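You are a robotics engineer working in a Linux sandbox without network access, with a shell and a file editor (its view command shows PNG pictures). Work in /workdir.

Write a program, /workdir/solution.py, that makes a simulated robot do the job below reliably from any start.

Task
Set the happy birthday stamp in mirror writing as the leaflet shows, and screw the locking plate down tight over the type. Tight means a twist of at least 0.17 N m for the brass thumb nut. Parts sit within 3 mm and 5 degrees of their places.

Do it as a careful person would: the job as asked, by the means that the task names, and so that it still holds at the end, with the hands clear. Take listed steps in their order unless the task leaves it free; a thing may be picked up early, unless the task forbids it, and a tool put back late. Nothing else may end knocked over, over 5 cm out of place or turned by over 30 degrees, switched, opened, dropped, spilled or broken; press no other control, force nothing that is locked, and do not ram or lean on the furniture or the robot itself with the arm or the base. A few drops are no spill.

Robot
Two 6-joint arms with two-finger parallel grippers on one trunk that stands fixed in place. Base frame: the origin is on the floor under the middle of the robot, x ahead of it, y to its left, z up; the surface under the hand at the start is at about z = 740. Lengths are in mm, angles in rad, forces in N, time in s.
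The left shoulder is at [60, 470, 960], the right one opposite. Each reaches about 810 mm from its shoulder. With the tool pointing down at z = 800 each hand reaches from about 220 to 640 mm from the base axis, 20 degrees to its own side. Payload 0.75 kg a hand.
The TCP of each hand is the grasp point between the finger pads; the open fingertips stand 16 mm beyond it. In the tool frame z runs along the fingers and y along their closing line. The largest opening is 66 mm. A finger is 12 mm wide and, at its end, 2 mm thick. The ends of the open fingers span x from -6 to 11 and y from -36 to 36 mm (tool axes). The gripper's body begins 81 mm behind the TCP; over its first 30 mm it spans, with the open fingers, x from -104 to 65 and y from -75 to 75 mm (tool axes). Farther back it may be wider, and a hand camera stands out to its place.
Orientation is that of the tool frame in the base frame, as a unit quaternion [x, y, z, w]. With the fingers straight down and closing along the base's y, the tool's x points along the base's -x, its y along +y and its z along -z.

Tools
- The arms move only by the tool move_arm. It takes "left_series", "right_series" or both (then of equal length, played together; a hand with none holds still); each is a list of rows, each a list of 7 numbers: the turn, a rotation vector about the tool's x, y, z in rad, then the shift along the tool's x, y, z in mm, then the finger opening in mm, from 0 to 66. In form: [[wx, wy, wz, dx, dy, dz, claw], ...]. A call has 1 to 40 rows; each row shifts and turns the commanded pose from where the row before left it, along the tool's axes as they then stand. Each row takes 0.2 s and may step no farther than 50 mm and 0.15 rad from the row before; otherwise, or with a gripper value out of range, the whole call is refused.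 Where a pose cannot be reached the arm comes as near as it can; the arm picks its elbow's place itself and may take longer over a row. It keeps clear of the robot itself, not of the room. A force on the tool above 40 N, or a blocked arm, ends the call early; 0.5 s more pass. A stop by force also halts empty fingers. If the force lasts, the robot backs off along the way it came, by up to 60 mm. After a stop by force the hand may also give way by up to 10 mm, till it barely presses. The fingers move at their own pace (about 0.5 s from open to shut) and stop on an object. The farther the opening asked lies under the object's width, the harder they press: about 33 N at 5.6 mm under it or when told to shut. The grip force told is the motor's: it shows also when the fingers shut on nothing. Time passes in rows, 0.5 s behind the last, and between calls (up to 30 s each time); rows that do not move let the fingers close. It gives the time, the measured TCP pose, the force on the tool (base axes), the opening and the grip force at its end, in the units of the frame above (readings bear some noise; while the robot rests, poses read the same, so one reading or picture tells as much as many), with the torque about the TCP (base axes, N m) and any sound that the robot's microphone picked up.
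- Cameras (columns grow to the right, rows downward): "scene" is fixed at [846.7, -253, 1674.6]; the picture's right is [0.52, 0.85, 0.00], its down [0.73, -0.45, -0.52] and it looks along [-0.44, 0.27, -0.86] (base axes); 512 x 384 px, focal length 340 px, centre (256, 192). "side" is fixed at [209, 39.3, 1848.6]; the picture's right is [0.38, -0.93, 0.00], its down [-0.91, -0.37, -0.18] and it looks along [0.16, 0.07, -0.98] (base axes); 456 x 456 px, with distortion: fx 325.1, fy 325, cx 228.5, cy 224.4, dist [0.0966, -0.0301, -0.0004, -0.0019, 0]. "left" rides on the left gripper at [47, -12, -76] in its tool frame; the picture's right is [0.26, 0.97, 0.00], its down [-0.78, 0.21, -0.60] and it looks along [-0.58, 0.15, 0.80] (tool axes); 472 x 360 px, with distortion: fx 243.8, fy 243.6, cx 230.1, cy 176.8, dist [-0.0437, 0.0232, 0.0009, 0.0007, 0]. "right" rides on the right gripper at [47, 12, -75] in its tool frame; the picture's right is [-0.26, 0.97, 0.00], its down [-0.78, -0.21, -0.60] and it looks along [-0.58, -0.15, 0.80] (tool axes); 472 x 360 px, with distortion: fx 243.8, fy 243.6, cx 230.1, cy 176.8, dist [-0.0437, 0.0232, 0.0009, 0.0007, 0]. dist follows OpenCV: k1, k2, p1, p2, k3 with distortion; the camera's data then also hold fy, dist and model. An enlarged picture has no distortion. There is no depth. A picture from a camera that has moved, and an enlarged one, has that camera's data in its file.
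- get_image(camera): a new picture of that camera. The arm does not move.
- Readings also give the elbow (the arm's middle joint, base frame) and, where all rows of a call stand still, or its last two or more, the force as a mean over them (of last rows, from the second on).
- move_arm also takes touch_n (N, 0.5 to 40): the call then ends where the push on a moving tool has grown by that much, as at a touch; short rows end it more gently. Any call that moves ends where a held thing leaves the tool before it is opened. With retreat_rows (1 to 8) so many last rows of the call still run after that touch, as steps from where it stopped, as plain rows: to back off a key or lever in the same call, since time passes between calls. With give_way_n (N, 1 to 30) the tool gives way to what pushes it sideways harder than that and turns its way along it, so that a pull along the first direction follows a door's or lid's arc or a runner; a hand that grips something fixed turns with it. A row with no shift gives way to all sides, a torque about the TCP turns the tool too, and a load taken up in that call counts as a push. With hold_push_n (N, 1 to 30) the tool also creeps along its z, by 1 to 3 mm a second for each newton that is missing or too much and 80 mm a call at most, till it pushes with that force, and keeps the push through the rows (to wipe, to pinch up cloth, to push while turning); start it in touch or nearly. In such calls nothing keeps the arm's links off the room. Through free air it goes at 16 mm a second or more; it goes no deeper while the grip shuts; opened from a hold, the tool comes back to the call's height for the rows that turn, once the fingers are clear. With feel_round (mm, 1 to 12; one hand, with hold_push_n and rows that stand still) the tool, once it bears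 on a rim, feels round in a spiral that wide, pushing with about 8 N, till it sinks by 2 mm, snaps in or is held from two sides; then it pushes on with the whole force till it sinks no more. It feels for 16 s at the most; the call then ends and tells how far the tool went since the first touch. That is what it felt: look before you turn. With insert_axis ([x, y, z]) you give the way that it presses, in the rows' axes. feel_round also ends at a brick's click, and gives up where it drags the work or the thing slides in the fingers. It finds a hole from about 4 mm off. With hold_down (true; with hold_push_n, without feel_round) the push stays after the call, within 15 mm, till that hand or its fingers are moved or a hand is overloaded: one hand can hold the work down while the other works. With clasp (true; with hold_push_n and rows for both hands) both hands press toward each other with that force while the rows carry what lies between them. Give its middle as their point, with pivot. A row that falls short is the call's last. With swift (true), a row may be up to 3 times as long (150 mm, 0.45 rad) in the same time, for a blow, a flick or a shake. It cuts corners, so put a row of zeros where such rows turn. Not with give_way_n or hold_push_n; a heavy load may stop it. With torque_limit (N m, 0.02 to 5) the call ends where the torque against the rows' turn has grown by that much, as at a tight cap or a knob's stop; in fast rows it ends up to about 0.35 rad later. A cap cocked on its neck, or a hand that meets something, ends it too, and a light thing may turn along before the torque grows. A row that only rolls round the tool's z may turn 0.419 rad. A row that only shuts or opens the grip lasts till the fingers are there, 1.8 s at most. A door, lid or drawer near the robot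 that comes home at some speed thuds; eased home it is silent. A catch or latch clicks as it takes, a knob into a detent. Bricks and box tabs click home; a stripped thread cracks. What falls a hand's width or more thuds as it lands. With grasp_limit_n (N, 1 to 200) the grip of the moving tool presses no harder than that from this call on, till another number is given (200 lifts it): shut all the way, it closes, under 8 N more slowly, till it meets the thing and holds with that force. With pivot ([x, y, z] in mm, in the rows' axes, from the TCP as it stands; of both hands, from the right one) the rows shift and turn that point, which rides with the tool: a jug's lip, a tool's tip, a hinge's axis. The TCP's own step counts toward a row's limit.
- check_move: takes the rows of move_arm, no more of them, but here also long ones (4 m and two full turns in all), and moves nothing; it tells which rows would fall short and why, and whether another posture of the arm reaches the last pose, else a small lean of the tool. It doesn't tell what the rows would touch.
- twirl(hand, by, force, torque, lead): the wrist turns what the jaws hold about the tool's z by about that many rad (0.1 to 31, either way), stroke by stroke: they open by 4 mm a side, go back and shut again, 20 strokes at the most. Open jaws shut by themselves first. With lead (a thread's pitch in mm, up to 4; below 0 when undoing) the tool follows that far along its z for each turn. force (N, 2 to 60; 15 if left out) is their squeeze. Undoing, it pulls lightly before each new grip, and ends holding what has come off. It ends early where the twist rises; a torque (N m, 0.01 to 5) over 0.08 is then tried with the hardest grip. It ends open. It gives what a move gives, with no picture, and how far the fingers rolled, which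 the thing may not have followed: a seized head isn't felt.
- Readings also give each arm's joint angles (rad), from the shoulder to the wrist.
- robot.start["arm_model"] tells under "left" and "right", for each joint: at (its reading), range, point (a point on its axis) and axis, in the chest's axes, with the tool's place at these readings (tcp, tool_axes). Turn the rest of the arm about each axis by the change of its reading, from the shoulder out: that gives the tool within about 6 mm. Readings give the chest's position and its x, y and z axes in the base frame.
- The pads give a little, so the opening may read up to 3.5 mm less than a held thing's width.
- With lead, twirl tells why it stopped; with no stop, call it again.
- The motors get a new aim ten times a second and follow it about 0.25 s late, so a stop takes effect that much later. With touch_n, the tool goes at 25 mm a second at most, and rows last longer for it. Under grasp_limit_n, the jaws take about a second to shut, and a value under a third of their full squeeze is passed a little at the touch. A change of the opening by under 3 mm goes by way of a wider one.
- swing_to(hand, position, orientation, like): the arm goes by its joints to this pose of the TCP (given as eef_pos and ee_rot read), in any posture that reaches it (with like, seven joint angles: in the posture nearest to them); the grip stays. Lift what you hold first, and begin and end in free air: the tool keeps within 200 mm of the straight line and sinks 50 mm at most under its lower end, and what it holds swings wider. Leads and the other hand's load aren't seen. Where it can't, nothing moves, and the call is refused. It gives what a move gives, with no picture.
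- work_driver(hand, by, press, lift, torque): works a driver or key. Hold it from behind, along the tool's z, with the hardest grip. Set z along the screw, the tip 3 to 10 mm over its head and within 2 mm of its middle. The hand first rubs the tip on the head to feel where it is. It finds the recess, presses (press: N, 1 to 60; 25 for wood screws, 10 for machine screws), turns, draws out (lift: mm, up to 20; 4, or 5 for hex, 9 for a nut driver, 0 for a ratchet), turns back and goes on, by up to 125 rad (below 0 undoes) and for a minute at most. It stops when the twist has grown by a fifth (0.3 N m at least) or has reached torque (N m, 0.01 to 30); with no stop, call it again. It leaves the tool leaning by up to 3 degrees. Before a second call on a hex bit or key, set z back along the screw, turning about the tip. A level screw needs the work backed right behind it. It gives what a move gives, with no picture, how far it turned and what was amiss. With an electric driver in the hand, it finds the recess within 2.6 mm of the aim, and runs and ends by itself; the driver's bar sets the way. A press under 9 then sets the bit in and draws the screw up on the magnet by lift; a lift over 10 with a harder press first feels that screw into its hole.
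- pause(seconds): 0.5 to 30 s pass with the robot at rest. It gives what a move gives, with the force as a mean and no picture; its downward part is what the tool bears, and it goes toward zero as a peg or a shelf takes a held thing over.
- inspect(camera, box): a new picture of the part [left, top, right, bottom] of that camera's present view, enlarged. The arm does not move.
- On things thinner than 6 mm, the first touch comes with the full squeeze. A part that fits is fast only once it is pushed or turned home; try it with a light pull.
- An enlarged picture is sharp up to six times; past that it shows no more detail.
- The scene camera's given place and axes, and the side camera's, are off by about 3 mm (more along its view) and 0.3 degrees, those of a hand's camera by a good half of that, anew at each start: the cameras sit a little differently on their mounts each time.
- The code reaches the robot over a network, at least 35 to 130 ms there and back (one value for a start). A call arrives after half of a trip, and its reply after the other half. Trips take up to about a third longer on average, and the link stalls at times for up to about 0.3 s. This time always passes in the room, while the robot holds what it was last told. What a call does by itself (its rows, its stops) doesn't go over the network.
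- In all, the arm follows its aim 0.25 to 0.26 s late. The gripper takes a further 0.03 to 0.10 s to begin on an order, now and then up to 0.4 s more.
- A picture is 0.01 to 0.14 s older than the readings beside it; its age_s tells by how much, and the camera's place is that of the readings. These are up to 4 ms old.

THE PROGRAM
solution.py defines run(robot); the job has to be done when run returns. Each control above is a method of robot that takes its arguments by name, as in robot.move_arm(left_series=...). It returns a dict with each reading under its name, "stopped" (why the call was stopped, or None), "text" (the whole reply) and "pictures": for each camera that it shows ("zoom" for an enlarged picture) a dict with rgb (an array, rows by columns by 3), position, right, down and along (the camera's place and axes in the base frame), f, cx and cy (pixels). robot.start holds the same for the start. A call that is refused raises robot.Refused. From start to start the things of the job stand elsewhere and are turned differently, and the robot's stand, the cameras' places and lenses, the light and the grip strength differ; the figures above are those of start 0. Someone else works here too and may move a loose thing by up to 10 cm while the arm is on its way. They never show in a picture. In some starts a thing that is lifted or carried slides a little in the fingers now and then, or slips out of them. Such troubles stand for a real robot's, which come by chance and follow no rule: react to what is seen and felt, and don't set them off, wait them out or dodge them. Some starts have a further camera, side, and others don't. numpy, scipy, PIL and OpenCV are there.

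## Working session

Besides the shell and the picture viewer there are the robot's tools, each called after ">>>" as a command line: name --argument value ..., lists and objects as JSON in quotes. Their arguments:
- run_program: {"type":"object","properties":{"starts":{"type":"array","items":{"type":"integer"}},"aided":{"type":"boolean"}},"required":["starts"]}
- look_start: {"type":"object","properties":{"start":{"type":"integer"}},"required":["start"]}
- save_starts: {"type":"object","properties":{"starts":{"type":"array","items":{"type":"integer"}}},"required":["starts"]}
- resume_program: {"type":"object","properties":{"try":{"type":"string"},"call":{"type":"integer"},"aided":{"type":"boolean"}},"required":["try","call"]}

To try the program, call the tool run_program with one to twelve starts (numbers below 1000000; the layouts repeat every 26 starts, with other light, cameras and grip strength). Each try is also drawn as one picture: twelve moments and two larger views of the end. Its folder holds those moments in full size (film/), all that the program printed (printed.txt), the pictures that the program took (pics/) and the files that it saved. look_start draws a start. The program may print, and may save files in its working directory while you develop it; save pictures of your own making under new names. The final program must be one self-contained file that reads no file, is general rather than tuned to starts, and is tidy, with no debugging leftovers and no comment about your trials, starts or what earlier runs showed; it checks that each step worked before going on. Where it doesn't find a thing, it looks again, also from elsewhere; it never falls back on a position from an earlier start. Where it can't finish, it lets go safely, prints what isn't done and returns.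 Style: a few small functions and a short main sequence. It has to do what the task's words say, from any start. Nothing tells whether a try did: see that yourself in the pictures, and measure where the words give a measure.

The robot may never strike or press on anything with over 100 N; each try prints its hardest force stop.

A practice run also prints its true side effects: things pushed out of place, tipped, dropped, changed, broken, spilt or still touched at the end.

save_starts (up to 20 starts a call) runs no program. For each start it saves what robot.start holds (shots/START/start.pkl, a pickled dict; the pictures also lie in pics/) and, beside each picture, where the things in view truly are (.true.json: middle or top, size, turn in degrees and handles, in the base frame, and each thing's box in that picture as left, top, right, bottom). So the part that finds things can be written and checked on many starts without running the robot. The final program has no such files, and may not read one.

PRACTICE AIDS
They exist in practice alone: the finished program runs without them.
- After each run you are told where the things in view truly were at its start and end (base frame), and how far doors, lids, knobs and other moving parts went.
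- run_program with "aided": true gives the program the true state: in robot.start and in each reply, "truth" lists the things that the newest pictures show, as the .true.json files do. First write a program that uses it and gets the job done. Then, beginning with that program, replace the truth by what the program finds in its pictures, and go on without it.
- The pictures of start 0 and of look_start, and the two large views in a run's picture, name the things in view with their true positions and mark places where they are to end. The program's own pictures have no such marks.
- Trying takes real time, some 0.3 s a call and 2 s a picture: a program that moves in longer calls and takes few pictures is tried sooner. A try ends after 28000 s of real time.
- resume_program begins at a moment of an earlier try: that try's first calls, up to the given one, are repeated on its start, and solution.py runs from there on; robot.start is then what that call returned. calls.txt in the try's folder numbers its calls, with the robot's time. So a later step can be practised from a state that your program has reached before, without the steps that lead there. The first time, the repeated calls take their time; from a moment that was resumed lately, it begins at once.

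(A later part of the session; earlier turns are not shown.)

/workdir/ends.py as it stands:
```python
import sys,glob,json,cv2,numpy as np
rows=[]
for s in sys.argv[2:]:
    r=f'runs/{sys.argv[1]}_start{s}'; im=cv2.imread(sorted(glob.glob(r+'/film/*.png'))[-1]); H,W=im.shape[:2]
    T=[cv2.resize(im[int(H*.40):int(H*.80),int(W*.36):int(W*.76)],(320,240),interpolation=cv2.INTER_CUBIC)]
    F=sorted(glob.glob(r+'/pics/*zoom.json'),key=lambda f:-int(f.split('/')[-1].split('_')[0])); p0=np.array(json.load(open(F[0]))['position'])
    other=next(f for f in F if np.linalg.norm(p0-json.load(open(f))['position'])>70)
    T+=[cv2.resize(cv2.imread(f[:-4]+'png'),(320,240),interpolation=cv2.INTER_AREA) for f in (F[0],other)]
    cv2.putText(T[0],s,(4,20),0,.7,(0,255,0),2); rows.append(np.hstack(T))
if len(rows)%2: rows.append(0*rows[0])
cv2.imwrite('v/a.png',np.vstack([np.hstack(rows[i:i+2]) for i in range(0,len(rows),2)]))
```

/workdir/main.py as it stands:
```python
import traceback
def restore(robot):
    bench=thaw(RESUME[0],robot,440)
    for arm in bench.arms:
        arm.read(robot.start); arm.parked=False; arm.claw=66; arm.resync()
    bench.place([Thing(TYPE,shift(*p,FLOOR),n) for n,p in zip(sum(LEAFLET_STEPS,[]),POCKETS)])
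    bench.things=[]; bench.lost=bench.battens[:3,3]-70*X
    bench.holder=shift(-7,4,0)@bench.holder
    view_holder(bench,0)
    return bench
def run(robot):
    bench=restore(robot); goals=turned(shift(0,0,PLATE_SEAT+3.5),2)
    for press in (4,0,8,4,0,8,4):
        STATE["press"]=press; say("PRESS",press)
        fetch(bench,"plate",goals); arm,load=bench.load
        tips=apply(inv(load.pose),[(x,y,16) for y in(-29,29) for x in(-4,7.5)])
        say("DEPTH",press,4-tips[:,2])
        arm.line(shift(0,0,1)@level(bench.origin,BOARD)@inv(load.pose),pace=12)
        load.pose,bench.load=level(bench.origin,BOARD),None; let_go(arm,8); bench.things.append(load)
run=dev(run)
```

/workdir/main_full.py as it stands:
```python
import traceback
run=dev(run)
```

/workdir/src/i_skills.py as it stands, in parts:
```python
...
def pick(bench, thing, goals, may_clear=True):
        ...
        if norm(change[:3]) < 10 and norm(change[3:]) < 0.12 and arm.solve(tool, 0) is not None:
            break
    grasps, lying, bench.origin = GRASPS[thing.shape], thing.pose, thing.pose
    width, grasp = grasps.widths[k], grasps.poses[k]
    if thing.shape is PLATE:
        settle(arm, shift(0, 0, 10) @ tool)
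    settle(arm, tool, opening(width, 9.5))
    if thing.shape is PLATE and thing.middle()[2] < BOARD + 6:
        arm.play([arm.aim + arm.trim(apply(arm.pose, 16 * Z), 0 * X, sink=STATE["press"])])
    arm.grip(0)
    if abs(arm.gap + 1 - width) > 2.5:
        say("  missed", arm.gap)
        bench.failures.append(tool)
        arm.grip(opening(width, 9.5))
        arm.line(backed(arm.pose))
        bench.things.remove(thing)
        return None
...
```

```bash
cd /workdir && cut -c1-200 runs/051_start230/log.txt
```

```text
[0 t825 c445]   holder 0.62 [ 0.28 -0.42 -0.07  0.16 -0.16 -1.76]
[1 t825 c445] PRESS 4
[2 t829 c447] locate plate 0.82 [506.4   33.42 749.33  -0.2   -0.39  84.29]
[2 t829 c447] plan plate [506.  33. 751.] left 5.27 True tilt 19.99 101
[3 t839 c449]   hover 0.81 [ 1.23 -0.24  1.35  1.13  0.22  0.21]
[3 t841 c450]   settle [ 1.11  0.96 -0.31]
[3 t843 c452]   settle [-2.7   0.98 -2.91]
[3 t845 c453]   settle [-2.2   1.31 -2.7 ]
[3 t850 c458]   held 0.69 [-0.68  0.41 -1.35 -0.02  0.19 -0.42] 58.50
[4 t850 c458] DEPTH 4 [5.22 1.26 5.2  1.24]
[4 t852 c459] stopped stopped in row 8 (left hand): the held thing left the tool; the commanded pose is now the measured one
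[4 t857 c463] PRESS 0
[4 t857 c463] plan plate [507.  35. 751.] left 4.67 True tilt 20.00 101
[5 t859 c465]   hover 0.83 [-0.45  0.63  1.13  0.07  0.33  0.28]
[5 t861 c466]   settle [ 1.16  0.21 -0.88]
[5 t862 c467]   settle [ 1.49  0.62 -2.6 ]
[5 t863 c468]   settle [ 0.38  1.75 -2.53]
[5 t868 c473]   held 0.70 [-0.79  0.4   0.02 -0.01 -0.07  0.14] 58.10
[6 t868 c473] DEPTH 0 [5.06 1.1  5.05 1.09]
[6 t873 c476] PRESS 8
[6 t873 c476] plan plate [506.  34. 751.] left 4.63 True tilt 20.00 101
[7 t875 c478]   hover 0.81 [ 1.33  1.71  0.91  0.02  0.26 -0.11]
[7 t877 c479]   settle [ 0.   -0.37 -0.35]
[7 t879 c480]   settle [-0.66  0.6  -3.05]
[7 t880 c481]   settle [-1.31  1.85 -3.28]
[7 t885 c486]   held 0.69 [ 0.17  0.45 -0.57  0.04 -0.09  0.28] 58.40
[8 t885 c486] DEPTH 8 [5.16 1.13 5.2  1.17]
[8 t890 c489] PRESS 4
[8 t890 c489] plan plate [505.  36. 751.] left 4.49 True tilt 20.00 101
[9 t892 c491]   hover 0.84 [-0.42  1.86  1.96  0.1   0.39  0.05]
[9 t894 c492]   settle [ 0.88 -1.09 -0.42]
[9 t896 c494]   settle [ 0.77  1.3  -1.78]
[9 t901 c499]   held 0.69 [ 0.    0.48 -1.02  0.01 -0.15  0.26] 58.20
[10 t901 c499] DEPTH 4 [5.15 1.13 5.16 1.14]
[10 t907 c502] PRESS 0
[10 t907 c502] plan plate [503.  35. 751.] left 4.41 True tilt 20.00 101
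[11 t909 c504]   hover 0.84 [ 0.17  2.1   0.97  0.14  0.32 -0.42]
[11 t911 c505]   settle [-0.21 -0.83 -0.6 ]
[11 t912 c506]   settle [-0.92  0.16 -3.43]
[11 t913 c507]   settle [-0.23  1.94 -3.76]
[11 t918 c512]   held 0.69 [-0.1   0.49  0.6   0.06  0.05  0.3 ] 58.30
[12 t918 c512] DEPTH 0 [5.01 1.04 5.07 1.1 ]
[12 t924 c515] PRESS 8
[12 t924 c515] plan plate [501.  36. 751.] left 4.33 True tilt 20.00 101
[13 t925 c517]   hover 0.84 [ 1.53  1.01  0.6   0.11  0.2  -0.41]
[13 t927 c518]   settle [1.08 0.22 0.16]
[13 t929 c519]   settle [-0.73  1.13 -3.65]
[13 t930 c520]   settle [-1.21  0.6  -2.74]
[13 t935 c525]   held 0.72 [-0.26  0.43  0.01  0.04 -0.01 -0.07] 58.40
[14 t935 c525] DEPTH 8 [5.2  1.16 5.24 1.2 ]
[14 t940 c528] PRESS 4
[14 t940 c528] plan plate [500.  37. 751.] left 4.27 True tilt 20.00 101
[15 t942 c530]   hover 0.79 [-0.05  1.49  2.21  0.05  0.45 -0.42]
[15 t944 c531]   settle [ 0.38 -1.19 -0.22]
[15 t946 c532]   settle [-1.48  0.9  -3.09]
[15 t947 c533]   settle [-0.98  0.93 -1.98]
[15 t952 c538]   held 0.71 [-0.82  0.45 -1.59 -0.02 -0.29 -0.05] 58.80
[16 t952 c538] DEPTH 4 [5.29 1.22 5.27 1.2 ]
```

```bash
cd /workdir && sed -i 's/sink=STATE\["press"\]/sink=4/' src/i_skills.py && cp main_full.py main.py && python final.py && python -c "import solution" && diff final045.py solution.py; grep -n "STATE\|say(\|note(\|checkpoint\|open(" solution.py; cp solution.py final052.py; cp -r src src_bak052
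```

```text
unused local update {'self'}
1932 lines; longest 146
1169c1169,1171
<     drop *= abs(drop) < 12 and shape is not PLATE
---
>     drop *= abs(drop) < 12
>     if shape is PLATE:        # off its battens it counts as raised: the fingertips then bear on the board beside it
>         drop = max(BOARD + 8 - thing.middle()[2], 0)
1301c1303
<         cramp = strain(bench, bench.relief(thing), tool[None], GRASPS[thing.shape].widths[[k]], 10).min() if cost > 35 else 0
---
>         cramp = min(cost, strain(bench, bench.relief(thing), tool[None], GRASPS[thing.shape].widths[[k]], 10).min())
1320a1323,1324
>     if thing.shape is PLATE and thing.middle()[2] < BOARD + 6:
>         arm.play([arm.aim + arm.trim(apply(arm.pose, 16 * Z), 0 * X, sink=4)])
1352c1356,1357
<     if load.shape is not PLATE or norm((arm.pose @ load.pose - pose)[:3, 3]) > 60:
---
>     way = (pose - arm.pose @ load.pose)[:3, 3]
>     if load.shape is not PLATE or norm(way) > (40 if way[2] > 5 else 60):
```

>>> run_program --starts '[230,240,242,246,255,256,238,244,249,251,235,259]'

```text
start 230: the program ran to its end; ended at 1314 s after 658 calls; force stops 0; side effects: none; picture: runs/052_start230/film.png
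truly, at the start (base frame, mm): greeting stamp holder middle [410.0, 19.0, 768.0], turned 68.0 degrees; leaf type middle [581.0, 260.0, 766.0], turned 76.0 degrees; flower type middle [462.0, 369.0, 766.0], turned -172.0 degrees; letter h type middle [301.0, 66.0, 757.0], turned 47.0 degrees; letter a type middle [558.0, 295.0, 766.0], turned 93.0 degrees; letter p type middle [297.0, 106.0, 757.0], turned 162.0 degrees; letter p type middle [606.0, 315.0, 766.0], turned -130.0 degrees; letter y type middle [606.0, -212.0, 766.0], turned -12.0 degrees; flower type middle [383.0, 410.0, 757.0], turned -173.0 degrees; leaf type middle [354.0, 181.0, 766.0], turned 138.0 degrees; letter b type middle [529.0, -52.0, 766.0], turned -127.0 degrees; letter i type middle [340.0, -166.0, 766.0], turned 145.0 degrees; letter r type middle [380.0, 364.0, 766.0], turned 63.0 degrees; letter t type middle [368.0, -368.0, 757.0], turned 169.0 degrees; letter h type middle [510.0, -213.0, 766.0], turned 121.0 degrees; letter d type middle [386.0, 458.0, 757.0], turned -34.0 degrees
truly, at the end (base frame, mm): greeting stamp holder middle [409.0, 19.0, 768.0], turned 67.0 degrees; leaf type middle [366.0, -37.0, 778.0], turned 67.0 degrees; flower type middle [373.0, -22.0, 778.0], turned -113.0 degrees; letter h type middle [406.0, 57.0, 778.0], turned 67.0 degrees; letter a type middle [399.0, 41.0, 778.0], turned 67.0 degrees; letter p type middle [393.0, 25.0, 778.0], turned 67.0 degrees; letter p type middle [386.0, 10.0, 778.0], turned 67.0 degrees; letter y type middle [380.0, -6.0, 778.0], turned 67.0 degrees; flower type middle [412.0, 72.0, 778.0], turned 67.0 degrees; leaf type middle [419.0, 88.0, 778.0], turned 67.0 degrees; letter b type middle [447.0, 67.0,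 778.0], turned 67.0 degrees; letter i type middle [441.0, 51.0, 778.0], turned 67.0 degrees; letter r type middle [434.0, 36.0, 778.0], turned 67.0 degrees; letter t type middle [427.0, 20.0, 778.0], turned 67.0 degrees; letter h type middle [421.0, 4.0, 778.0], turned -113.0 degrees; letter d type middle [414.0, -12.0, 778.0], turned 67.0 degrees
The types are set, the plate is on and both nuts are tight.

start 240: the program ran to its end; ended at 1579 s after 794 calls; force stops 0; side effects: none; picture: runs/052_start240/film.png
truly, at the start (base frame, mm): greeting stamp holder middle [460.0, 35.0, 768.0], turned -90.0 degrees; leaf type middle [347.0, 307.0, 766.0], turned 9.0 degrees; flower type middle [620.0, 341.0, 766.0], turned 138.0 degrees; letter h type middle [399.0, 465.0, 757.0], turned -31.0 degrees; letter a type middle [357.0, 365.0, 766.0], turned 67.0 degrees; letter p type middle [537.0, 42.0, 766.0], turned 90.0 degrees; letter p type middle [394.0, 285.0, 766.0], turned 141.0 degrees; letter y type middle [387.0, -18.0, 766.0], turned 9.0 degrees; flower type middle [298.0, 186.0, 747.0], turned -114.0 degrees; leaf type middle [299.0, -56.0, 757.0], turned -99.0 degrees; letter b type middle [348.0, -55.0, 766.0], turned -64.0 degrees; letter i type middle [443.0, -380.0, 757.0], turned 136.0 degrees; letter r type middle [469.0, 388.0, 757.0], turned 166.0 degrees; letter t type middle [299.0, -196.0, 757.0], turned -34.0 degrees; letter h type middle [638.0, -129.0, 766.0], turned 122.0 degrees; letter d type middle [618.0, 192.0, 766.0], turned -116.0 degrees
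truly, at the end (base frame, mm): greeting stamp holder middle [445.0, 42.0, 768.0], turned -97.0 degrees; leaf type middle [471.0, 107.0, 778.0], turned -98.0 degrees; flower type middle [456.0, -10.0, 778.0], turned 83.0 degrees; letter h type middle [458.0, 6.0, 778.0], turned 83.0 degrees; letter a type middle [460.0, 23.0, 778.0], turned -98.0 degrees; letter p type middle [465.0, 57.0, 778.0], turned -97.0 degrees; letter p type middle [462.0, 40.0, 778.0], turned -98.0 degrees; letter y type middle [467.0, 74.0, 778.0], turned -97.0 degrees; flower type middle [469.0, 91.0, 778.0], turned 83.0 degrees; leaf type middle [454.0, -27.0, 778.0], turned -97.0 degrees; letter b type middle [421.0, -14.0, 778.0], turned -97.0 degrees; letter i type middle [423.0, 2.0, 778.0], turned -97.0 degrees; letter r type middle [425.0, 19.0, 778.0], turned -97.0 degrees; letter t type middle [428.0, 36.0, 778.0], turned -97.0 degrees; letter h type middle [430.0, 53.0, 778.0], turned -98.0 degrees; letter d type middle [432.0, 70.0, 778.0], turned -97.0 degrees
The types are set, the plate is on and both nuts are tight.

start 242: the program ran to its end; ended at 1309 s after 636 calls; force stops 0; side effects: none; picture: runs/052_start242/film.png
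truly, at the start (base frame, mm): greeting stamp holder middle [460.0, -15.0, 768.0], turned -90.0 degrees; leaf type middle [365.0, 94.0, 766.0], turned -166.0 degrees; flower type middle [521.0, 265.0, 766.0], turned -123.0 degrees; letter h type middle [520.0, 358.0, 747.0], turned -69.0 degrees; letter a type middle [525.0, 393.0, 757.0], turned -171.0 degrees; letter p type middle [375.0, 49.0, 766.0], turned -34.0 degrees; letter p type middle [626.0, 293.0, 766.0], turned 153.0 degrees; letter y type middle [374.0, 2.0, 766.0], turned 59.0 degrees; flower type middle [400.0, -92.0, 766.0], turned 7.0 degrees; leaf type middle [337.0, -55.0, 766.0], turned 136.0 degrees; letter b type middle [338.0, -139.0, 766.0], turned 143.0 degrees; letter i type middle [350.0, -296.0, 766.0], turned 117.0 degrees; letter r type middle [471.0, 239.0, 766.0], turned -65.0 degrees; letter t type middle [386.0, -150.0, 766.0], turned -25.0 degrees; letter h type middle [336.0, -413.0, 757.0], turned 69.0 degrees; letter d type middle [388.0, 360.0, 757.0], turned -100.0 degrees
truly, at the end (base frame, mm): greeting stamp holder middle [458.0, -10.0, 768.0], turned -89.0 degrees; leaf type middle [474.0, 58.0, 778.0], turned -89.0 degrees; flower type middle [474.0, 41.0, 778.0], turned -89.0 degrees; letter h type middle [441.0, -2.0, 778.0], turned 92.0 degrees; letter a type middle [440.0, 32.0, 778.0], turned -89.0 degrees; letter p type middle [475.0, -10.0, 778.0], turned -89.0 degrees; letter p type middle [475.0, 7.0, 778.0], turned -88.0 degrees; letter y type middle [475.0, 24.0, 778.0], turned -89.0 degrees; flower type middle [477.0, -60.0, 778.0], turned -89.0 degrees; leaf type middle [477.0, -77.0, 778.0], turned -89.0 degrees; letter b type middle [443.0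, -70.0, 778.0], turned -89.0 degrees; letter i type middle [443.0, -53.0, 778.0], turned -89.0 degrees; letter r type middle [442.0, -36.0, 778.0], turned -89.0 degrees; letter t type middle [442.0, -19.0, 778.0], turned -89.0 degrees; letter h type middle [476.0, -43.0, 778.0], turned -89.0 degrees; letter d type middle [441.0, 15.0, 778.0], turned -89.0 degrees
The types are set, the plate is on and both nuts are tight.

start 246: the program ran to its end; ended at 1623 s after 827 calls; force stops 0; side effects: none; picture: runs/052_start246/film.png
truly, at the start (base frame, mm): greeting stamp holder middle [416.0, -36.0, 768.0], turned -40.0 degrees; leaf type middle [335.0, 193.0, 766.0], turned 137.0 degrees; flower type middle [382.0, 170.0, 766.0], turned -16.0 degrees; letter h type middle [583.0, 297.0, 766.0], turned -108.0 degrees; letter a type middle [420.0, 317.0, 766.0], turned -71.0 degrees; letter p type middle [606.0, -235.0, 766.0], turned 129.0 degrees; letter p type middle [506.0, 320.0, 766.0], turned 100.0 degrees; letter y type middle [627.0, -180.0, 766.0], turned -152.0 degrees; flower type middle [629.0, 249.0, 766.0], turned 162.0 degrees; leaf type middle [586.0, 143.0, 766.0], turned -154.0 degrees; letter b type middle [332.0, -258.0, 766.0], turned 147.0 degrees; letter i type middle [394.0, -193.0, 766.0], turned 74.0 degrees; letter r type middle [633.0, 158.0, 766.0], turned 79.0 degrees; letter t type middle [496.0, -337.0, 766.0], turned -145.0 degrees; letter h type middle [517.0, -277.0, 766.0], turned 99.0 degrees; letter d type middle [557.0, 337.0, 757.0], turned 112.0 degrees
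truly, at the end (base frame, mm): greeting stamp holder middle [405.0, -25.0, 768.0], turned -51.0 degrees; leaf type middle [461.0, -67.0, 778.0], turned 129.0 degrees; flower type middle [450.0, -54.0, 778.0], turned 129.0 degrees; letter h type middle [387.0, -29.0, 778.0], turned -51.0 degrees; letter a type middle [365.0, -3.0, 778.0], turned -51.0 degrees; letter p type middle [418.0, -15.0, 778.0], turned -51.0 degrees; letter p type middle [408.0, -1.0, 778.0], turned -51.0 degrees; letter y type middle [355.0, 10.0, 778.0], turned -51.0 degrees; flower type middle [386.0, 25.0, 778.0], turned 129.0 degrees; leaf type middle [375.0, 38.0, 778.0], turned 129.0 degrees; letter b type middle [429.0, -82.0, 778.0], turned -51.0 degrees; letter i type middle [419.0, -69.0, 778.0], turned -51.0 degrees; letter r type middle [408.0, -56.0, 778.0], turned -51.0 degrees; letter t type middle [397.0, -43.0, 778.0], turned -51.0 degrees; letter h type middle [440.0, -41.0, 778.0], turned -51.0 degrees; letter d type middle [376.0, -16.0, 778.0], turned -51.0 degrees
The types are set, the plate is on and both nuts are tight.

start 255: the program ran to its end; ended at 1646 s after 806 calls; force stops 0; side effects: none; picture: runs/052_start255/film.png
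truly, at the start (base frame, mm): greeting stamp holder middle [376.0, -38.0, 768.0], turned 116.0 degrees; leaf type middle [431.0, 314.0, 766.0], turned -81.0 degrees; flower type middle [505.0, 149.0, 766.0], turned 55.0 degrees; letter h type middle [560.0, 275.0, 766.0], turned 151.0 degrees; letter a type middle [339.0, 181.0, 766.0], turned 81.0 degrees; letter p type middle [585.0, -301.0, 766.0], turned 153.0 degrees; letter p type middle [626.0, 300.0, 766.0], turned 139.0 degrees; letter y type middle [297.0, -287.0, 747.0], turned 38.0 degrees; flower type middle [287.0, 290.0, 747.0], turned 168.0 degrees; leaf type middle [555.0, 182.0, 766.0], turned 84.0 degrees; letter b type middle [428.0, -386.0, 757.0], turned 111.0 degrees; letter i type middle [417.0, -347.0, 766.0], turned 45.0 degrees; letter r type middle [637.0, 241.0, 766.0], turned 30.0 degrees; letter t type middle [420.0, -277.0, 766.0], turned 166.0 degrees; letter h type middle [360.0, -388.0, 757.0], turned -136.0 degrees; letter d type middle [360.0, 318.0, 766.0], turned -49.0 degrees
truly, at the end (base frame, mm): greeting stamp holder middle [374.0, -32.0, 768.0], turned 114.0 degrees; leaf type middle [332.0, 23.0, 778.0], turned -66.0 degrees; flower type middle [338.0, 8.0, 778.0], turned 114.0 degrees; letter h type middle [393.0, -33.0, 778.0], turned 114.0 degrees; letter a type middle [407.0, -64.0, 778.0], turned 114.0 degrees; letter p type middle [359.0, -39.0, 778.0], turned 114.0 degrees; letter p type middle [366.0, -54.0, 778.0], turned 114.0 degrees; letter y type middle [414.0, -79.0, 778.0], turned 114.0 degrees; flower type middle [380.0, -85.0, 778.0], turned 114.0 degrees; leaf type middle [387.0, -101.0, 778.0], turned 114.0 degrees; letter b type middle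 [366.0, 29.0, 778.0], turned 114.0 degrees; letter i type middle [373.0, 14.0, 778.0], turned 114.0 degrees; letter r type middle [380.0, -2.0, 778.0], turned 114.0 degrees; letter t type middle [387.0, -17.0, 778.0], turned 114.0 degrees; letter h type middle [345.0, -8.0, 778.0], turned -66.0 degrees; letter d type middle [400.0, -48.0, 778.0], turned 114.0 degrees
The types are set, the plate is on and both nuts are tight.

start 256: the program ran to its end; ended at 1383 s after 692 calls; force stops 0; side effects: none; picture: runs/052_start256/film.png
truly, at the start (base frame, mm): greeting stamp holder middle [410.0, 19.0, 768.0], turned 68.0 degrees; leaf type middle [581.0, 260.0, 766.0], turned 76.0 degrees; flower type middle [462.0, 369.0, 766.0], turned -172.0 degrees; letter h type middle [301.0, 66.0, 757.0], turned 47.0 degrees; letter a type middle [558.0, 295.0, 766.0], turned 93.0 degrees; letter p type middle [297.0, 107.0, 757.0], turned 162.0 degrees; letter p type middle [606.0, 315.0, 766.0], turned -130.0 degrees; letter y type middle [606.0, -212.0, 766.0], turned -12.0 degrees; flower type middle [383.0, 410.0, 757.0], turned -173.0 degrees; leaf type middle [354.0, 181.0, 766.0], turned 138.0 degrees; letter b type middle [529.0, -52.0, 766.0], turned -127.0 degrees; letter i type middle [340.0, -166.0, 766.0], turned 146.0 degrees; letter r type middle [380.0, 364.0, 766.0], turned 63.0 degrees; letter t type middle [368.0, -368.0, 757.0], turned 169.0 degrees; letter h type middle [510.0, -213.0, 766.0], turned 121.0 degrees; letter d type middle [385.0, 458.0, 757.0], turned -34.0 degrees
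truly, at the end (base frame, mm): greeting stamp holder middle [408.0, 25.0, 768.0], turned 69.0 degrees; leaf type middle [368.0, -33.0, 778.0], turned 69.0 degrees; flower type middle [374.0, -17.0, 778.0], turned -111.0 degrees; letter h type middle [404.0, 63.0, 778.0], turned -111.0 degrees; letter a type middle [398.0, 46.0, 778.0], turned 69.0 degrees; letter p type middle [392.0, 31.0, 778.0], turned 69.0 degrees; letter p type middle [386.0, 15.0, 778.0], turned 69.0 degrees; letter y type middle [380.0, -1.0, 778.0], turned 69.0 degrees; flower type middle [410.0, 79.0, 778.0], turned 69.0 degrees; leaf type middle [416.0, 94.0, 778.0], turned 69.0 degrees; letter b type middle [445.0, 74.0, 778.0], turned 69.0 degrees; letter i type middle [439.0, 59.0, 778.0], turned -111.0 degrees; letter r type middle [433.0, 43.0, 778.0], turned 69.0 degrees; letter t type middle [427.0, 27.0, 778.0], turned 69.0 degrees; letter h type middle [421.0, 11.0, 778.0], turned -111.0 degrees; letter d type middle [415.0, -5.0, 778.0], turned 69.0 degrees
The types are set, the plate is on and both nuts are tight.

start 238: the program ran to its end; ended at 1455 s after 734 calls; force stops 0; side effects: none; picture: runs/052_start238/film.png
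truly, at the start (base frame, mm): greeting stamp holder middle [460.0, 35.0, 768.0], turned -90.0 degrees; leaf type middle [539.0, 245.0, 766.0], turned 76.0 degrees; flower type middle [339.0, 141.0, 766.0], turned -43.0 degrees; letter h type middle [409.0, 417.0, 757.0], turned 92.0 degrees; letter a type middle [505.0, 371.0, 766.0], turned 101.0 degrees; letter p type middle [399.0, 14.0, 766.0], turned 39.0 degrees; letter p type middle [394.0, 365.0, 766.0], turned 18.0 degrees; letter y type middle [429.0, -153.0, 766.0], turned -68.0 degrees; flower type middle [446.0, 462.0, 757.0], turned -86.0 degrees; leaf type middle [408.0, 250.0, 766.0], turned 165.0 degrees; letter b type middle [407.0, -346.0, 749.0], turned -173.0 degrees; letter i type middle [631.0, -140.0, 766.0], turned -119.0 degrees; letter r type middle [529.0, 6.0, 766.0], turned -173.0 degrees; letter t type middle [643.0, -28.0, 766.0], turned -171.0 degrees; letter h type middle [528.0, -273.0, 766.0], turned 155.0 degrees; letter d type middle [300.0, 246.0, 757.0], turned 129.0 degrees
truly, at the end (base frame, mm): greeting stamp holder middle [445.0, 26.0, 768.0], turned -92.0 degrees; leaf type middle [465.0, 93.0, 778.0], turned -93.0 degrees; flower type middle [460.0, -25.0, 778.0], turned 88.0 degrees; letter h type middle [461.0, -9.0, 778.0], turned -93.0 degrees; letter a type middle [461.0, 8.0, 778.0], turned -92.0 degrees; letter p type middle [463.0, 42.0, 778.0], turned -92.0 degrees; letter p type middle [462.0, 25.0, 778.0], turned -93.0 degrees; letter y type middle [464.0, 59.0, 778.0], turned -92.0 degrees; flower type middle [464.0, 76.0, 778.0], turned 88.0 degrees; leaf type middle [459.0, -42.0, 778.0], turned 88.0 degrees; letter b type middle [426.0, -32.0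, 778.0], turned -92.0 degrees; letter i type middle [426.0, -15.0, 778.0], turned -92.0 degrees; letter r type middle [427.0, 1.0, 778.0], turned -92.0 degrees; letter t type middle [428.0, 18.0, 778.0], turned -92.0 degrees; letter h type middle [429.0, 35.0, 778.0], turned -92.0 degrees; letter d type middle [429.0, 52.0, 778.0], turned -92.0 degrees
The types are set, the plate is on and both nuts are tight.

start 244: the program ran to its end; ended at 1399 s after 699 calls; force stops 0; side effects: none; picture: runs/052_start244/film.png
truly, at the start (base frame, mm): greeting stamp holder middle [460.0, -15.0, 768.0], turned -90.0 degrees; leaf type middle [554.0, 358.0, 757.0], turned 5.0 degrees; flower type middle [602.0, 175.0, 766.0], turned -86.0 degrees; letter h type middle [629.0, 278.0, 766.0], turned -125.0 degrees; letter a type middle [470.0, 155.0, 766.0], turned -32.0 degrees; letter p type middle [434.0, -225.0, 766.0], turned 56.0 degrees; letter p type middle [564.0, 196.0, 766.0], turned -105.0 degrees; letter y type middle [359.0, -71.0, 766.0], turned -29.0 degrees; flower type middle [342.0, 359.0, 749.0], turned 178.0 degrees; leaf type middle [321.0, 375.0, 757.0], turned -120.0 degrees; letter b type middle [351.0, -121.0, 766.0], turned -88.0 degrees; letter i type middle [392.0, 71.0, 766.0], turned -10.0 degrees; letter r type middle [642.0, 204.0, 766.0], turned 3.0 degrees; letter t type middle [368.0, -387.0, 747.0], turned -29.0 degrees; letter h type middle [628.0, -208.0, 766.0], turned 16.0 degrees; letter d type middle [447.0, 368.0, 757.0], turned 148.0 degrees
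truly, at the end (base frame, mm): greeting stamp holder middle [446.0, -17.0, 768.0], turned -92.0 degrees; leaf type middle [466.0, 50.0, 778.0], turned -92.0 degrees; flower type middle [462.0, -68.0, 778.0], turned 88.0 degrees; letter h type middle [430.0, -8.0, 778.0], turned -92.0 degrees; letter a type middle [431.0, 26.0, 778.0], turned -92.0 degrees; letter p type middle [464.0, -17.0, 778.0], turned -92.0 degrees; letter p type middle [464.0, 0.0, 778.0], turned -92.0 degrees; letter y type middle [465.0, 17.0, 778.0], turned -92.0 degrees; flower type middle [465.0, 34.0, 778.0], turned -91.0 degrees; leaf type middle [462.0, -85.0, 778.0], turned 88.0 degrees; letter b type middle [428.0, -75.0, 778.0], turned -92.0 degrees; letter i type middle [428.0, -58.0, 778.0], turned 88.0 degrees; letter r type middle [429.0, -41.0, 778.0], turned -92.0 degrees; letter t type middle [429.0, -24.0, 778.0], turned -92.0 degrees; letter h type middle [463.0, -51.0, 778.0], turned 88.0 degrees; letter d type middle [430.0, 9.0, 778.0], turned -92.0 degrees
The types are set, the plate is on and both nuts are tight.

start 249: the program ran to its end; ended at 1878 s after 865 calls; force stops 0; side effects: none; picture: runs/052_start249/film.png
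truly, at the start (base frame, mm): greeting stamp holder middle [482.0, 100.0, 768.0], turned 88.0 degrees; leaf type middle [380.0, 319.0, 766.0], turned 57.0 degrees; flower type middle [347.0, 197.0, 766.0], turned 89.0 degrees; letter h type middle [300.0, 71.0, 757.0], turned -144.0 degrees; letter a type middle [391.0, 204.0, 766.0], turned -114.0 degrees; letter p type middle [363.0, -74.0, 766.0], turned -115.0 degrees; letter p type middle [617.0, 354.0, 757.0], turned -73.0 degrees; letter y type middle [632.0, -197.0, 766.0], turned -125.0 degrees; flower type middle [365.0, 104.0, 766.0], turned -69.0 degrees; leaf type middle [532.0, 402.0, 757.0], turned 153.0 degrees; letter b type middle [615.0, -273.0, 766.0], turned -11.0 degrees; letter i type middle [430.0, -351.0, 766.0], turned 71.0 degrees; letter r type middle [403.0, 396.0, 757.0], turned 15.0 degrees; letter t type middle [304.0, -82.0, 757.0], turned -165.0 degrees; letter h type middle [571.0, -326.0, 766.0], turned -92.0 degrees; letter d type middle [558.0, 203.0, 766.0], turned 76.0 degrees
truly, at the end (base frame, mm): greeting stamp holder middle [410.0, 117.0, 768.0], turned 64.0 degrees; leaf type middle [424.0, 186.0, 778.0], turned 64.0 degrees; flower type middle [417.0, 171.0, 778.0], turned 64.0 degrees; letter h type middle [409.0, 155.0, 778.0], turned 64.0 degrees; letter a type middle [402.0, 140.0, 778.0], turned 64.0 degrees; letter p type middle [387.0, 110.0, 778.0], turned 64.0 degrees; letter p type middle [394.0, 125.0, 778.0], turned 64.0 degrees; letter y type middle [379.0, 94.0, 778.0], turned 64.0 degrees; flower type middle [372.0, 79.0, 778.0], turned -116.0 degrees; leaf type middle [364.0, 64.0, 778.0], turned 64.0 degrees; letter b type middle [451.0,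 163.0, 778.0], turned 64.0 degrees; letter i type middle [443.0, 148.0, 778.0], turned -116.0 degrees; letter r type middle [436.0, 133.0, 778.0], turned 64.0 degrees; letter t type middle [428.0, 118.0, 778.0], turned 64.0 degrees; letter h type middle [421.0, 103.0, 778.0], turned -116.0 degrees; letter d type middle [414.0, 87.0, 778.0], turned 64.0 degrees
The types are set, the plate is on and both nuts are tight.

start 251: the program ran to its end; ended at 1459 s after 741 calls; force stops 0; side effects: none; picture: runs/052_start251/film.png
truly, at the start (base frame, mm): greeting stamp holder middle [460.0, 85.0, 768.0], turned -90.0 degrees; leaf type middle [383.0, 463.0, 757.0], turned 117.0 degrees; flower type middle [344.0, 128.0, 766.0], turned -31.0 degrees; letter h type middle [305.0, 244.0, 747.0], turned -123.0 degrees; letter a type middle [635.0, 457.0, 757.0], turned -132.0 degrees; letter p type middle [387.0, 185.0, 766.0], turned 120.0 degrees; letter p type middle [342.0, 56.0, 766.0], turned 95.0 degrees; letter y type middle [393.0, 15.0, 766.0], turned 16.0 degrees; flower type middle [367.0, 347.0, 766.0], turned -88.0 degrees; leaf type middle [513.0, 495.0, 757.0], turned -175.0 degrees; letter b type middle [418.0, -66.0, 766.0], turned 88.0 degrees; letter i type middle [299.0, -144.0, 757.0], turned 78.0 degrees; letter r type middle [336.0, 294.0, 766.0], turned -168.0 degrees; letter t type middle [294.0, 78.0, 757.0], turned -173.0 degrees; letter h type middle [549.0, -322.0, 757.0], turned -92.0 degrees; letter d type middle [470.0, 460.0, 757.0], turned -69.0 degrees
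truly, at the end (base frame, mm): greeting stamp holder middle [443.0, 83.0, 768.0], turned -98.0 degrees; leaf type middle [451.0, 13.0, 778.0], turned -98.0 degrees; flower type middle [468.0, 131.0, 778.0], turned 82.0 degrees; letter h type middle [428.0, 94.0, 778.0], turned -98.0 degrees; letter a type middle [458.0, 64.0, 778.0], turned -98.0 degrees; letter p type middle [460.0, 81.0, 778.0], turned -98.0 degrees; letter p type middle [463.0, 97.0, 778.0], turned -98.0 degrees; letter y type middle [465.0, 114.0, 778.0], turned -98.0 degrees; flower type middle [453.0, 30.0, 778.0], turned -98.0 degrees; leaf type middle [470.0, 147.0, 778.0], turned 82.0 degrees; letter b type middle [418.0, 27.0, 778.0], turned -98.0 degrees; letter i type middle [421.0, 43.0, 778.0], turned 82.0 degrees; letter r type middle [423.0, 60.0, 778.0], turned -98.0 degrees; letter t type middle [426.0, 77.0, 778.0], turned -98.0 degrees; letter h type middle [456.0, 47.0, 778.0], turned -98.0 degrees; letter d type middle [430.0, 111.0, 778.0], turned -98.0 degrees
The types are set, the plate is on and both nuts are tight.

start 235: the program ran to its end; ended at 1483 s after 741 calls; force stops 0; side effects: none; picture: runs/052_start235/film.png
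truly, at the start (base frame, mm): greeting stamp holder middle [510.0, 35.0, 768.0], turned -90.0 degrees; leaf type middle [623.0, 234.0, 766.0], turned 100.0 degrees; flower type middle [640.0, 299.0, 766.0], turned -125.0 degrees; letter h type middle [581.0, 172.0, 766.0], turned -47.0 degrees; letter a type middle [520.0, 199.0, 766.0], turned 73.0 degrees; letter p type middle [422.0, 117.0, 766.0], turned 57.0 degrees; letter p type middle [356.0, 136.0, 757.0], turned -178.0 degrees; letter y type middle [421.0, 78.0, 766.0], turned -133.0 degrees; flower type middle [587.0, 275.0, 766.0], turned -27.0 degrees; leaf type middle [583.0, -27.0, 766.0], turned 102.0 degrees; letter b type middle [611.0, -349.0, 757.0], turned 178.0 degrees; letter i type middle [639.0, -238.0, 766.0], turned -131.0 degrees; letter r type middle [458.0, 436.0, 757.0], turned -43.0 degrees; letter t type middle [400.0, -232.0, 766.0], turned -40.0 degrees; letter h type middle [429.0, -114.0, 766.0], turned 119.0 degrees; letter d type middle [725.0, 298.0, 747.0], turned 38.0 degrees
truly, at the end (base frame, mm): greeting stamp holder middle [491.0, 28.0, 768.0], turned -98.0 degrees; leaf type middle [517.0, 93.0, 778.0], turned 82.0 degrees; flower type middle [515.0, 76.0, 778.0], turned 83.0 degrees; letter h type middle [504.0, -8.0, 778.0], turned -97.0 degrees; letter a type middle [506.0, 9.0, 778.0], turned -98.0 degrees; letter p type middle [510.0, 43.0, 778.0], turned -98.0 degrees; letter p type middle [508.0, 26.0, 778.0], turned -98.0 degrees; letter y type middle [512.0, 59.0, 778.0], turned -98.0 degrees; flower type middle [501.0, -25.0, 778.0], turned -98.0 degrees; leaf type middle [499.0, -42.0, 778.0], turned 82.0 degrees; letter b type middle [467.0,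 -29.0, 778.0], turned -98.0 degrees; letter i type middle [469.0, -12.0, 778.0], turned -98.0 degrees; letter r type middle [471.0, 5.0, 778.0], turned -98.0 degrees; letter t type middle [473.0, 22.0, 778.0], turned -98.0 degrees; letter h type middle [475.0, 39.0, 778.0], turned 82.0 degrees; letter d type middle [478.0, 55.0, 778.0], turned -98.0 degrees
The types are set, the plate is on and both nuts are tight.

start 259: the program ran to its end; ended at 3476 s after 1382 calls; force stops 0; side effects: none; picture: runs/052_start259/film.png
truly, at the start (base frame, mm): greeting stamp holder middle [460.0, 35.0, 768.0], turned -90.0 degrees; leaf type middle [355.0, -9.0, 766.0], turned 56.0 degrees; flower type middle [583.0, 327.0, 766.0], turned -88.0 degrees; letter h type middle [359.0, 462.0, 757.0], turned 21.0 degrees; letter a type middle [526.0, 116.0, 766.0], turned -34.0 degrees; letter p type middle [476.0, -344.0, 757.0], turned 34.0 degrees; letter p type middle [341.0, 316.0, 766.0], turned -126.0 degrees; letter y type middle [508.0, -248.0, 766.0], turned -175.0 degrees; flower type middle [304.0, 108.0, 747.0], turned -144.0 degrees; leaf type middle [374.0, 264.0, 766.0], turned -7.0 degrees; letter b type middle [447.0, -396.0, 757.0], turned -11.0 degrees; letter i type middle [308.0, -105.0, 757.0], turned 166.0 degrees; letter r type middle [430.0, 364.0, 766.0], turned -67.0 degrees; letter t type middle [551.0, -280.0, 766.0], turned 93.0 degrees; letter h type middle [478.0, -196.0, 766.0], turned 27.0 degrees; letter d type middle [493.0, 387.0, 757.0], turned -84.0 degrees
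truly, at the end (base frame, mm): greeting stamp holder middle [479.0, 35.0, 768.0], turned -92.0 degrees; leaf type middle [494.0, -33.0, 778.0], turned 88.0 degrees; flower type middle [494.0, -16.0, 778.0], turned -92.0 degrees; letter h type middle [495.0, 1.0, 778.0], turned 88.0 degrees; letter a type middle [495.0, 18.0, 778.0], turned -92.0 degrees; letter p type middle [497.0, 51.0, 778.0], turned -92.0 degrees; letter p type middle [496.0, 35.0, 778.0], turned -92.0 degrees; letter y type middle [465.0, 95.0, 778.0], turned -92.0 degrees; flower type middle [498.0, 85.0, 778.0], turned 88.0 degrees; leaf type middle [499.0, 102.0, 778.0], turned 88.0 degrees; letter b type middle [460.0, -23.0, 778.0], turned -92.0 degrees; letter i type middle [461.0, -6.0, 778.0], turned 88.0 degrees; letter r type middle [461.0, 11.0, 778.0], turned -92.0 degrees; letter t type middle [462.0, 27.0, 778.0], turned -92.0 degrees; letter h type middle [462.0, 44.0, 778.0], turned 88.0 degrees; letter d type middle [463.0, 61.0, 778.0], turned -92.0 degrees
Held up: no leaf is to be seen
The types are set, the plate is on and both nuts are tight.
```

```bash
cd /workdir && cmp solution.py final052.py && echo same && timeout 30 python ends.py 052 230 240 242 246 255 256 238 244 249 251 235 259
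```

```text
same
```

View /workdir/v/a.png

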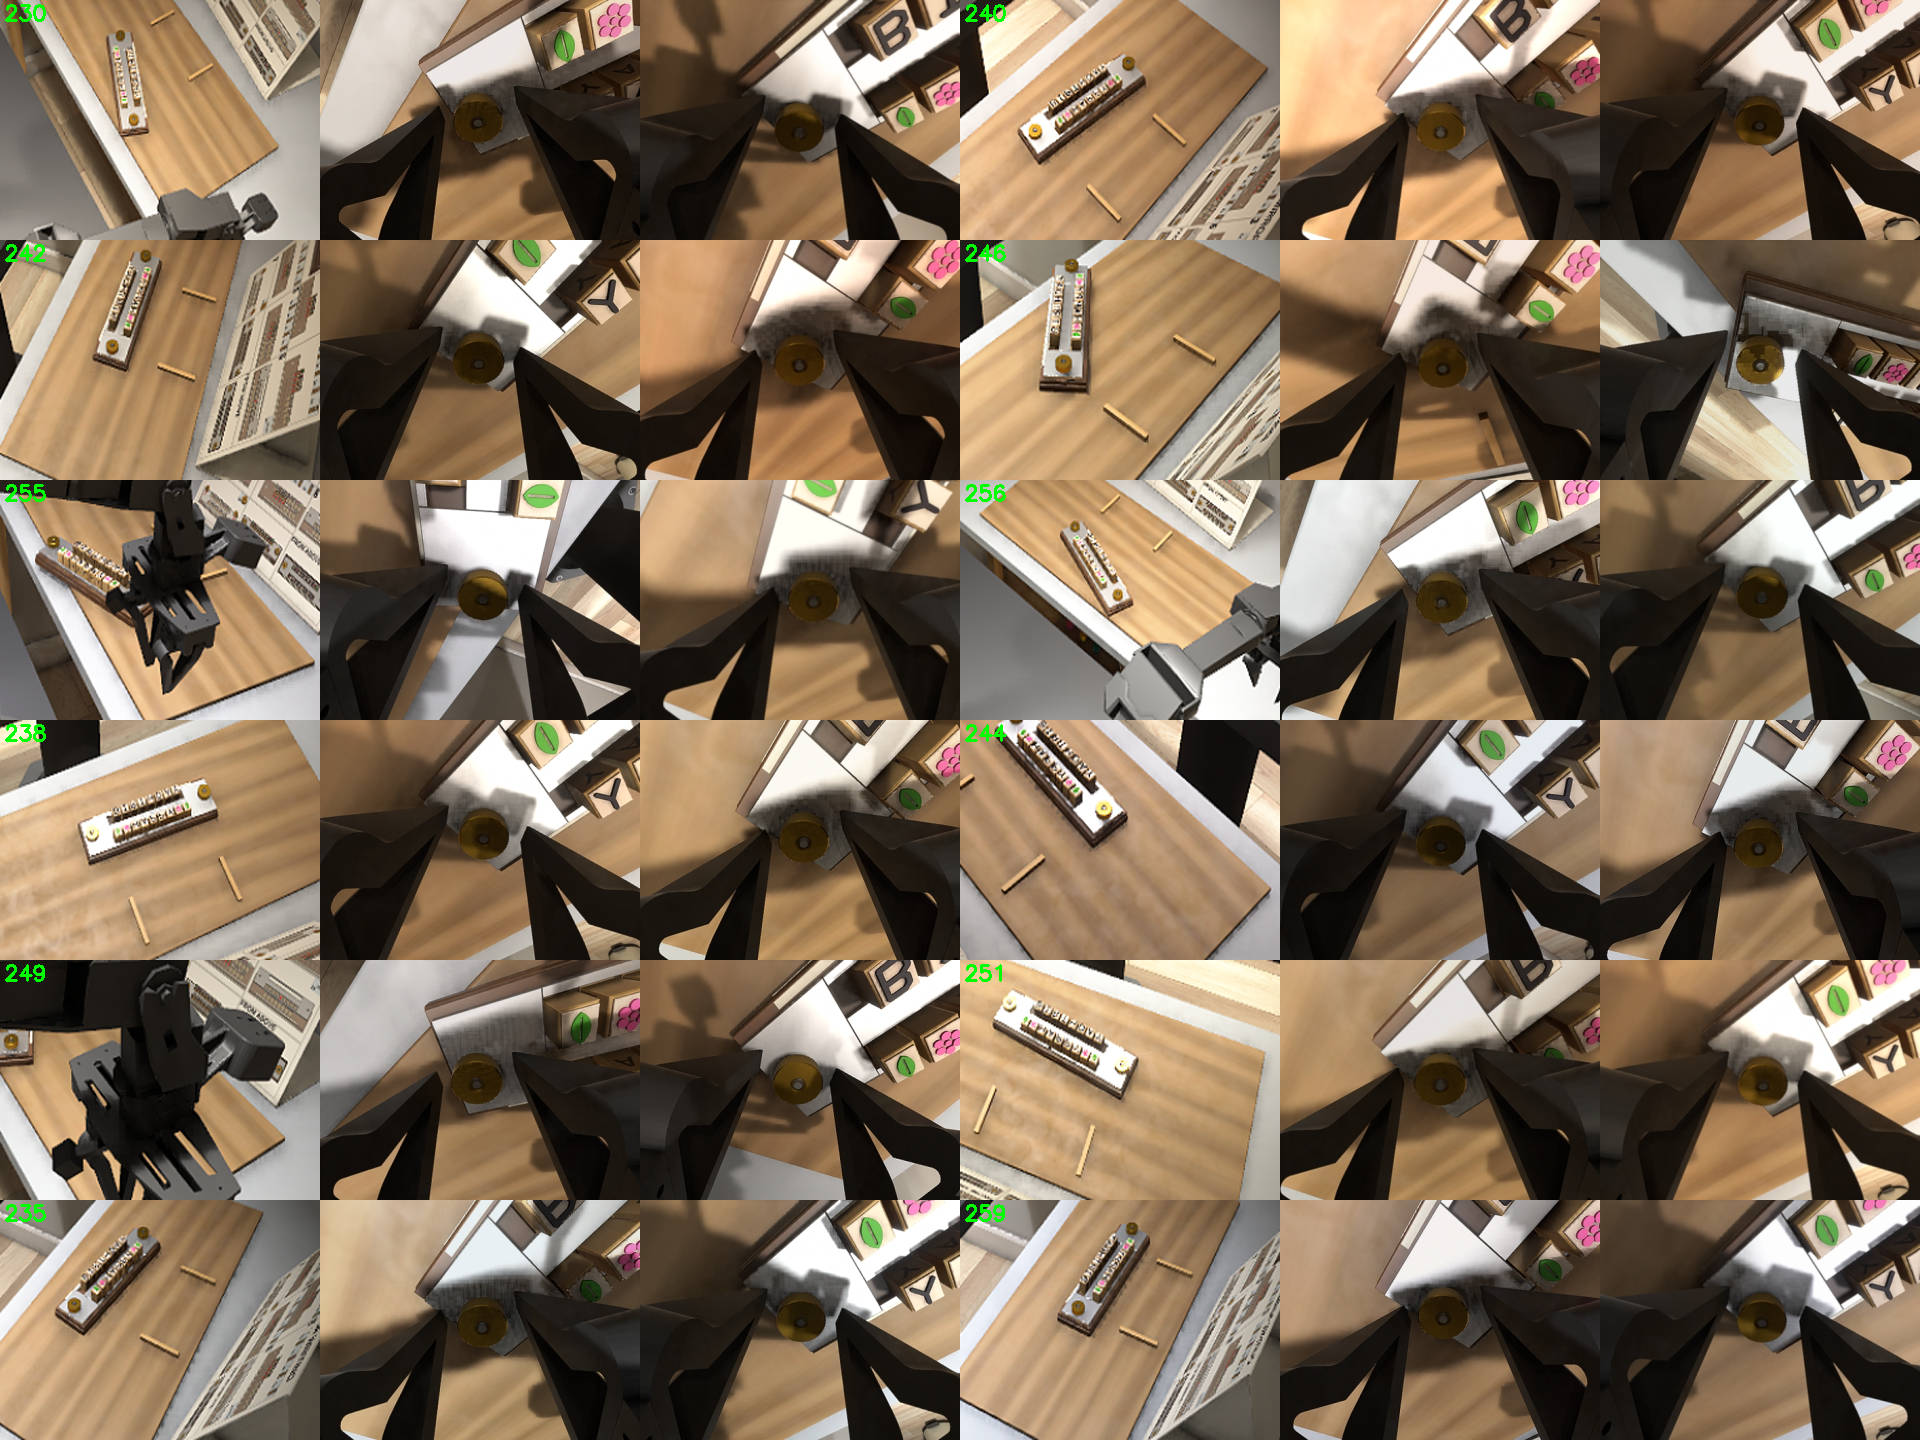

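View /workdir/runs/052_start249/film.png

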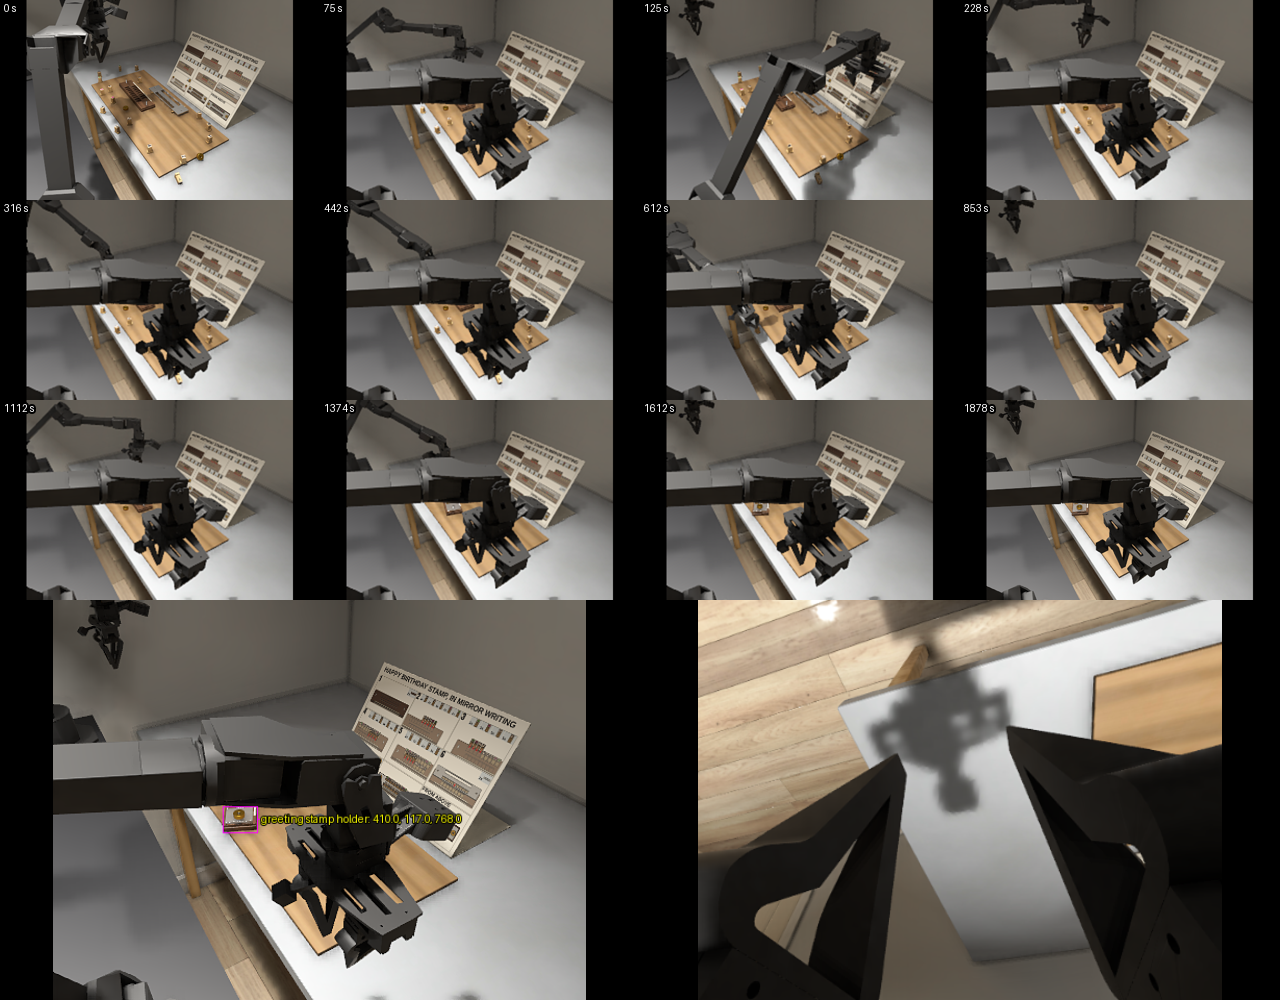

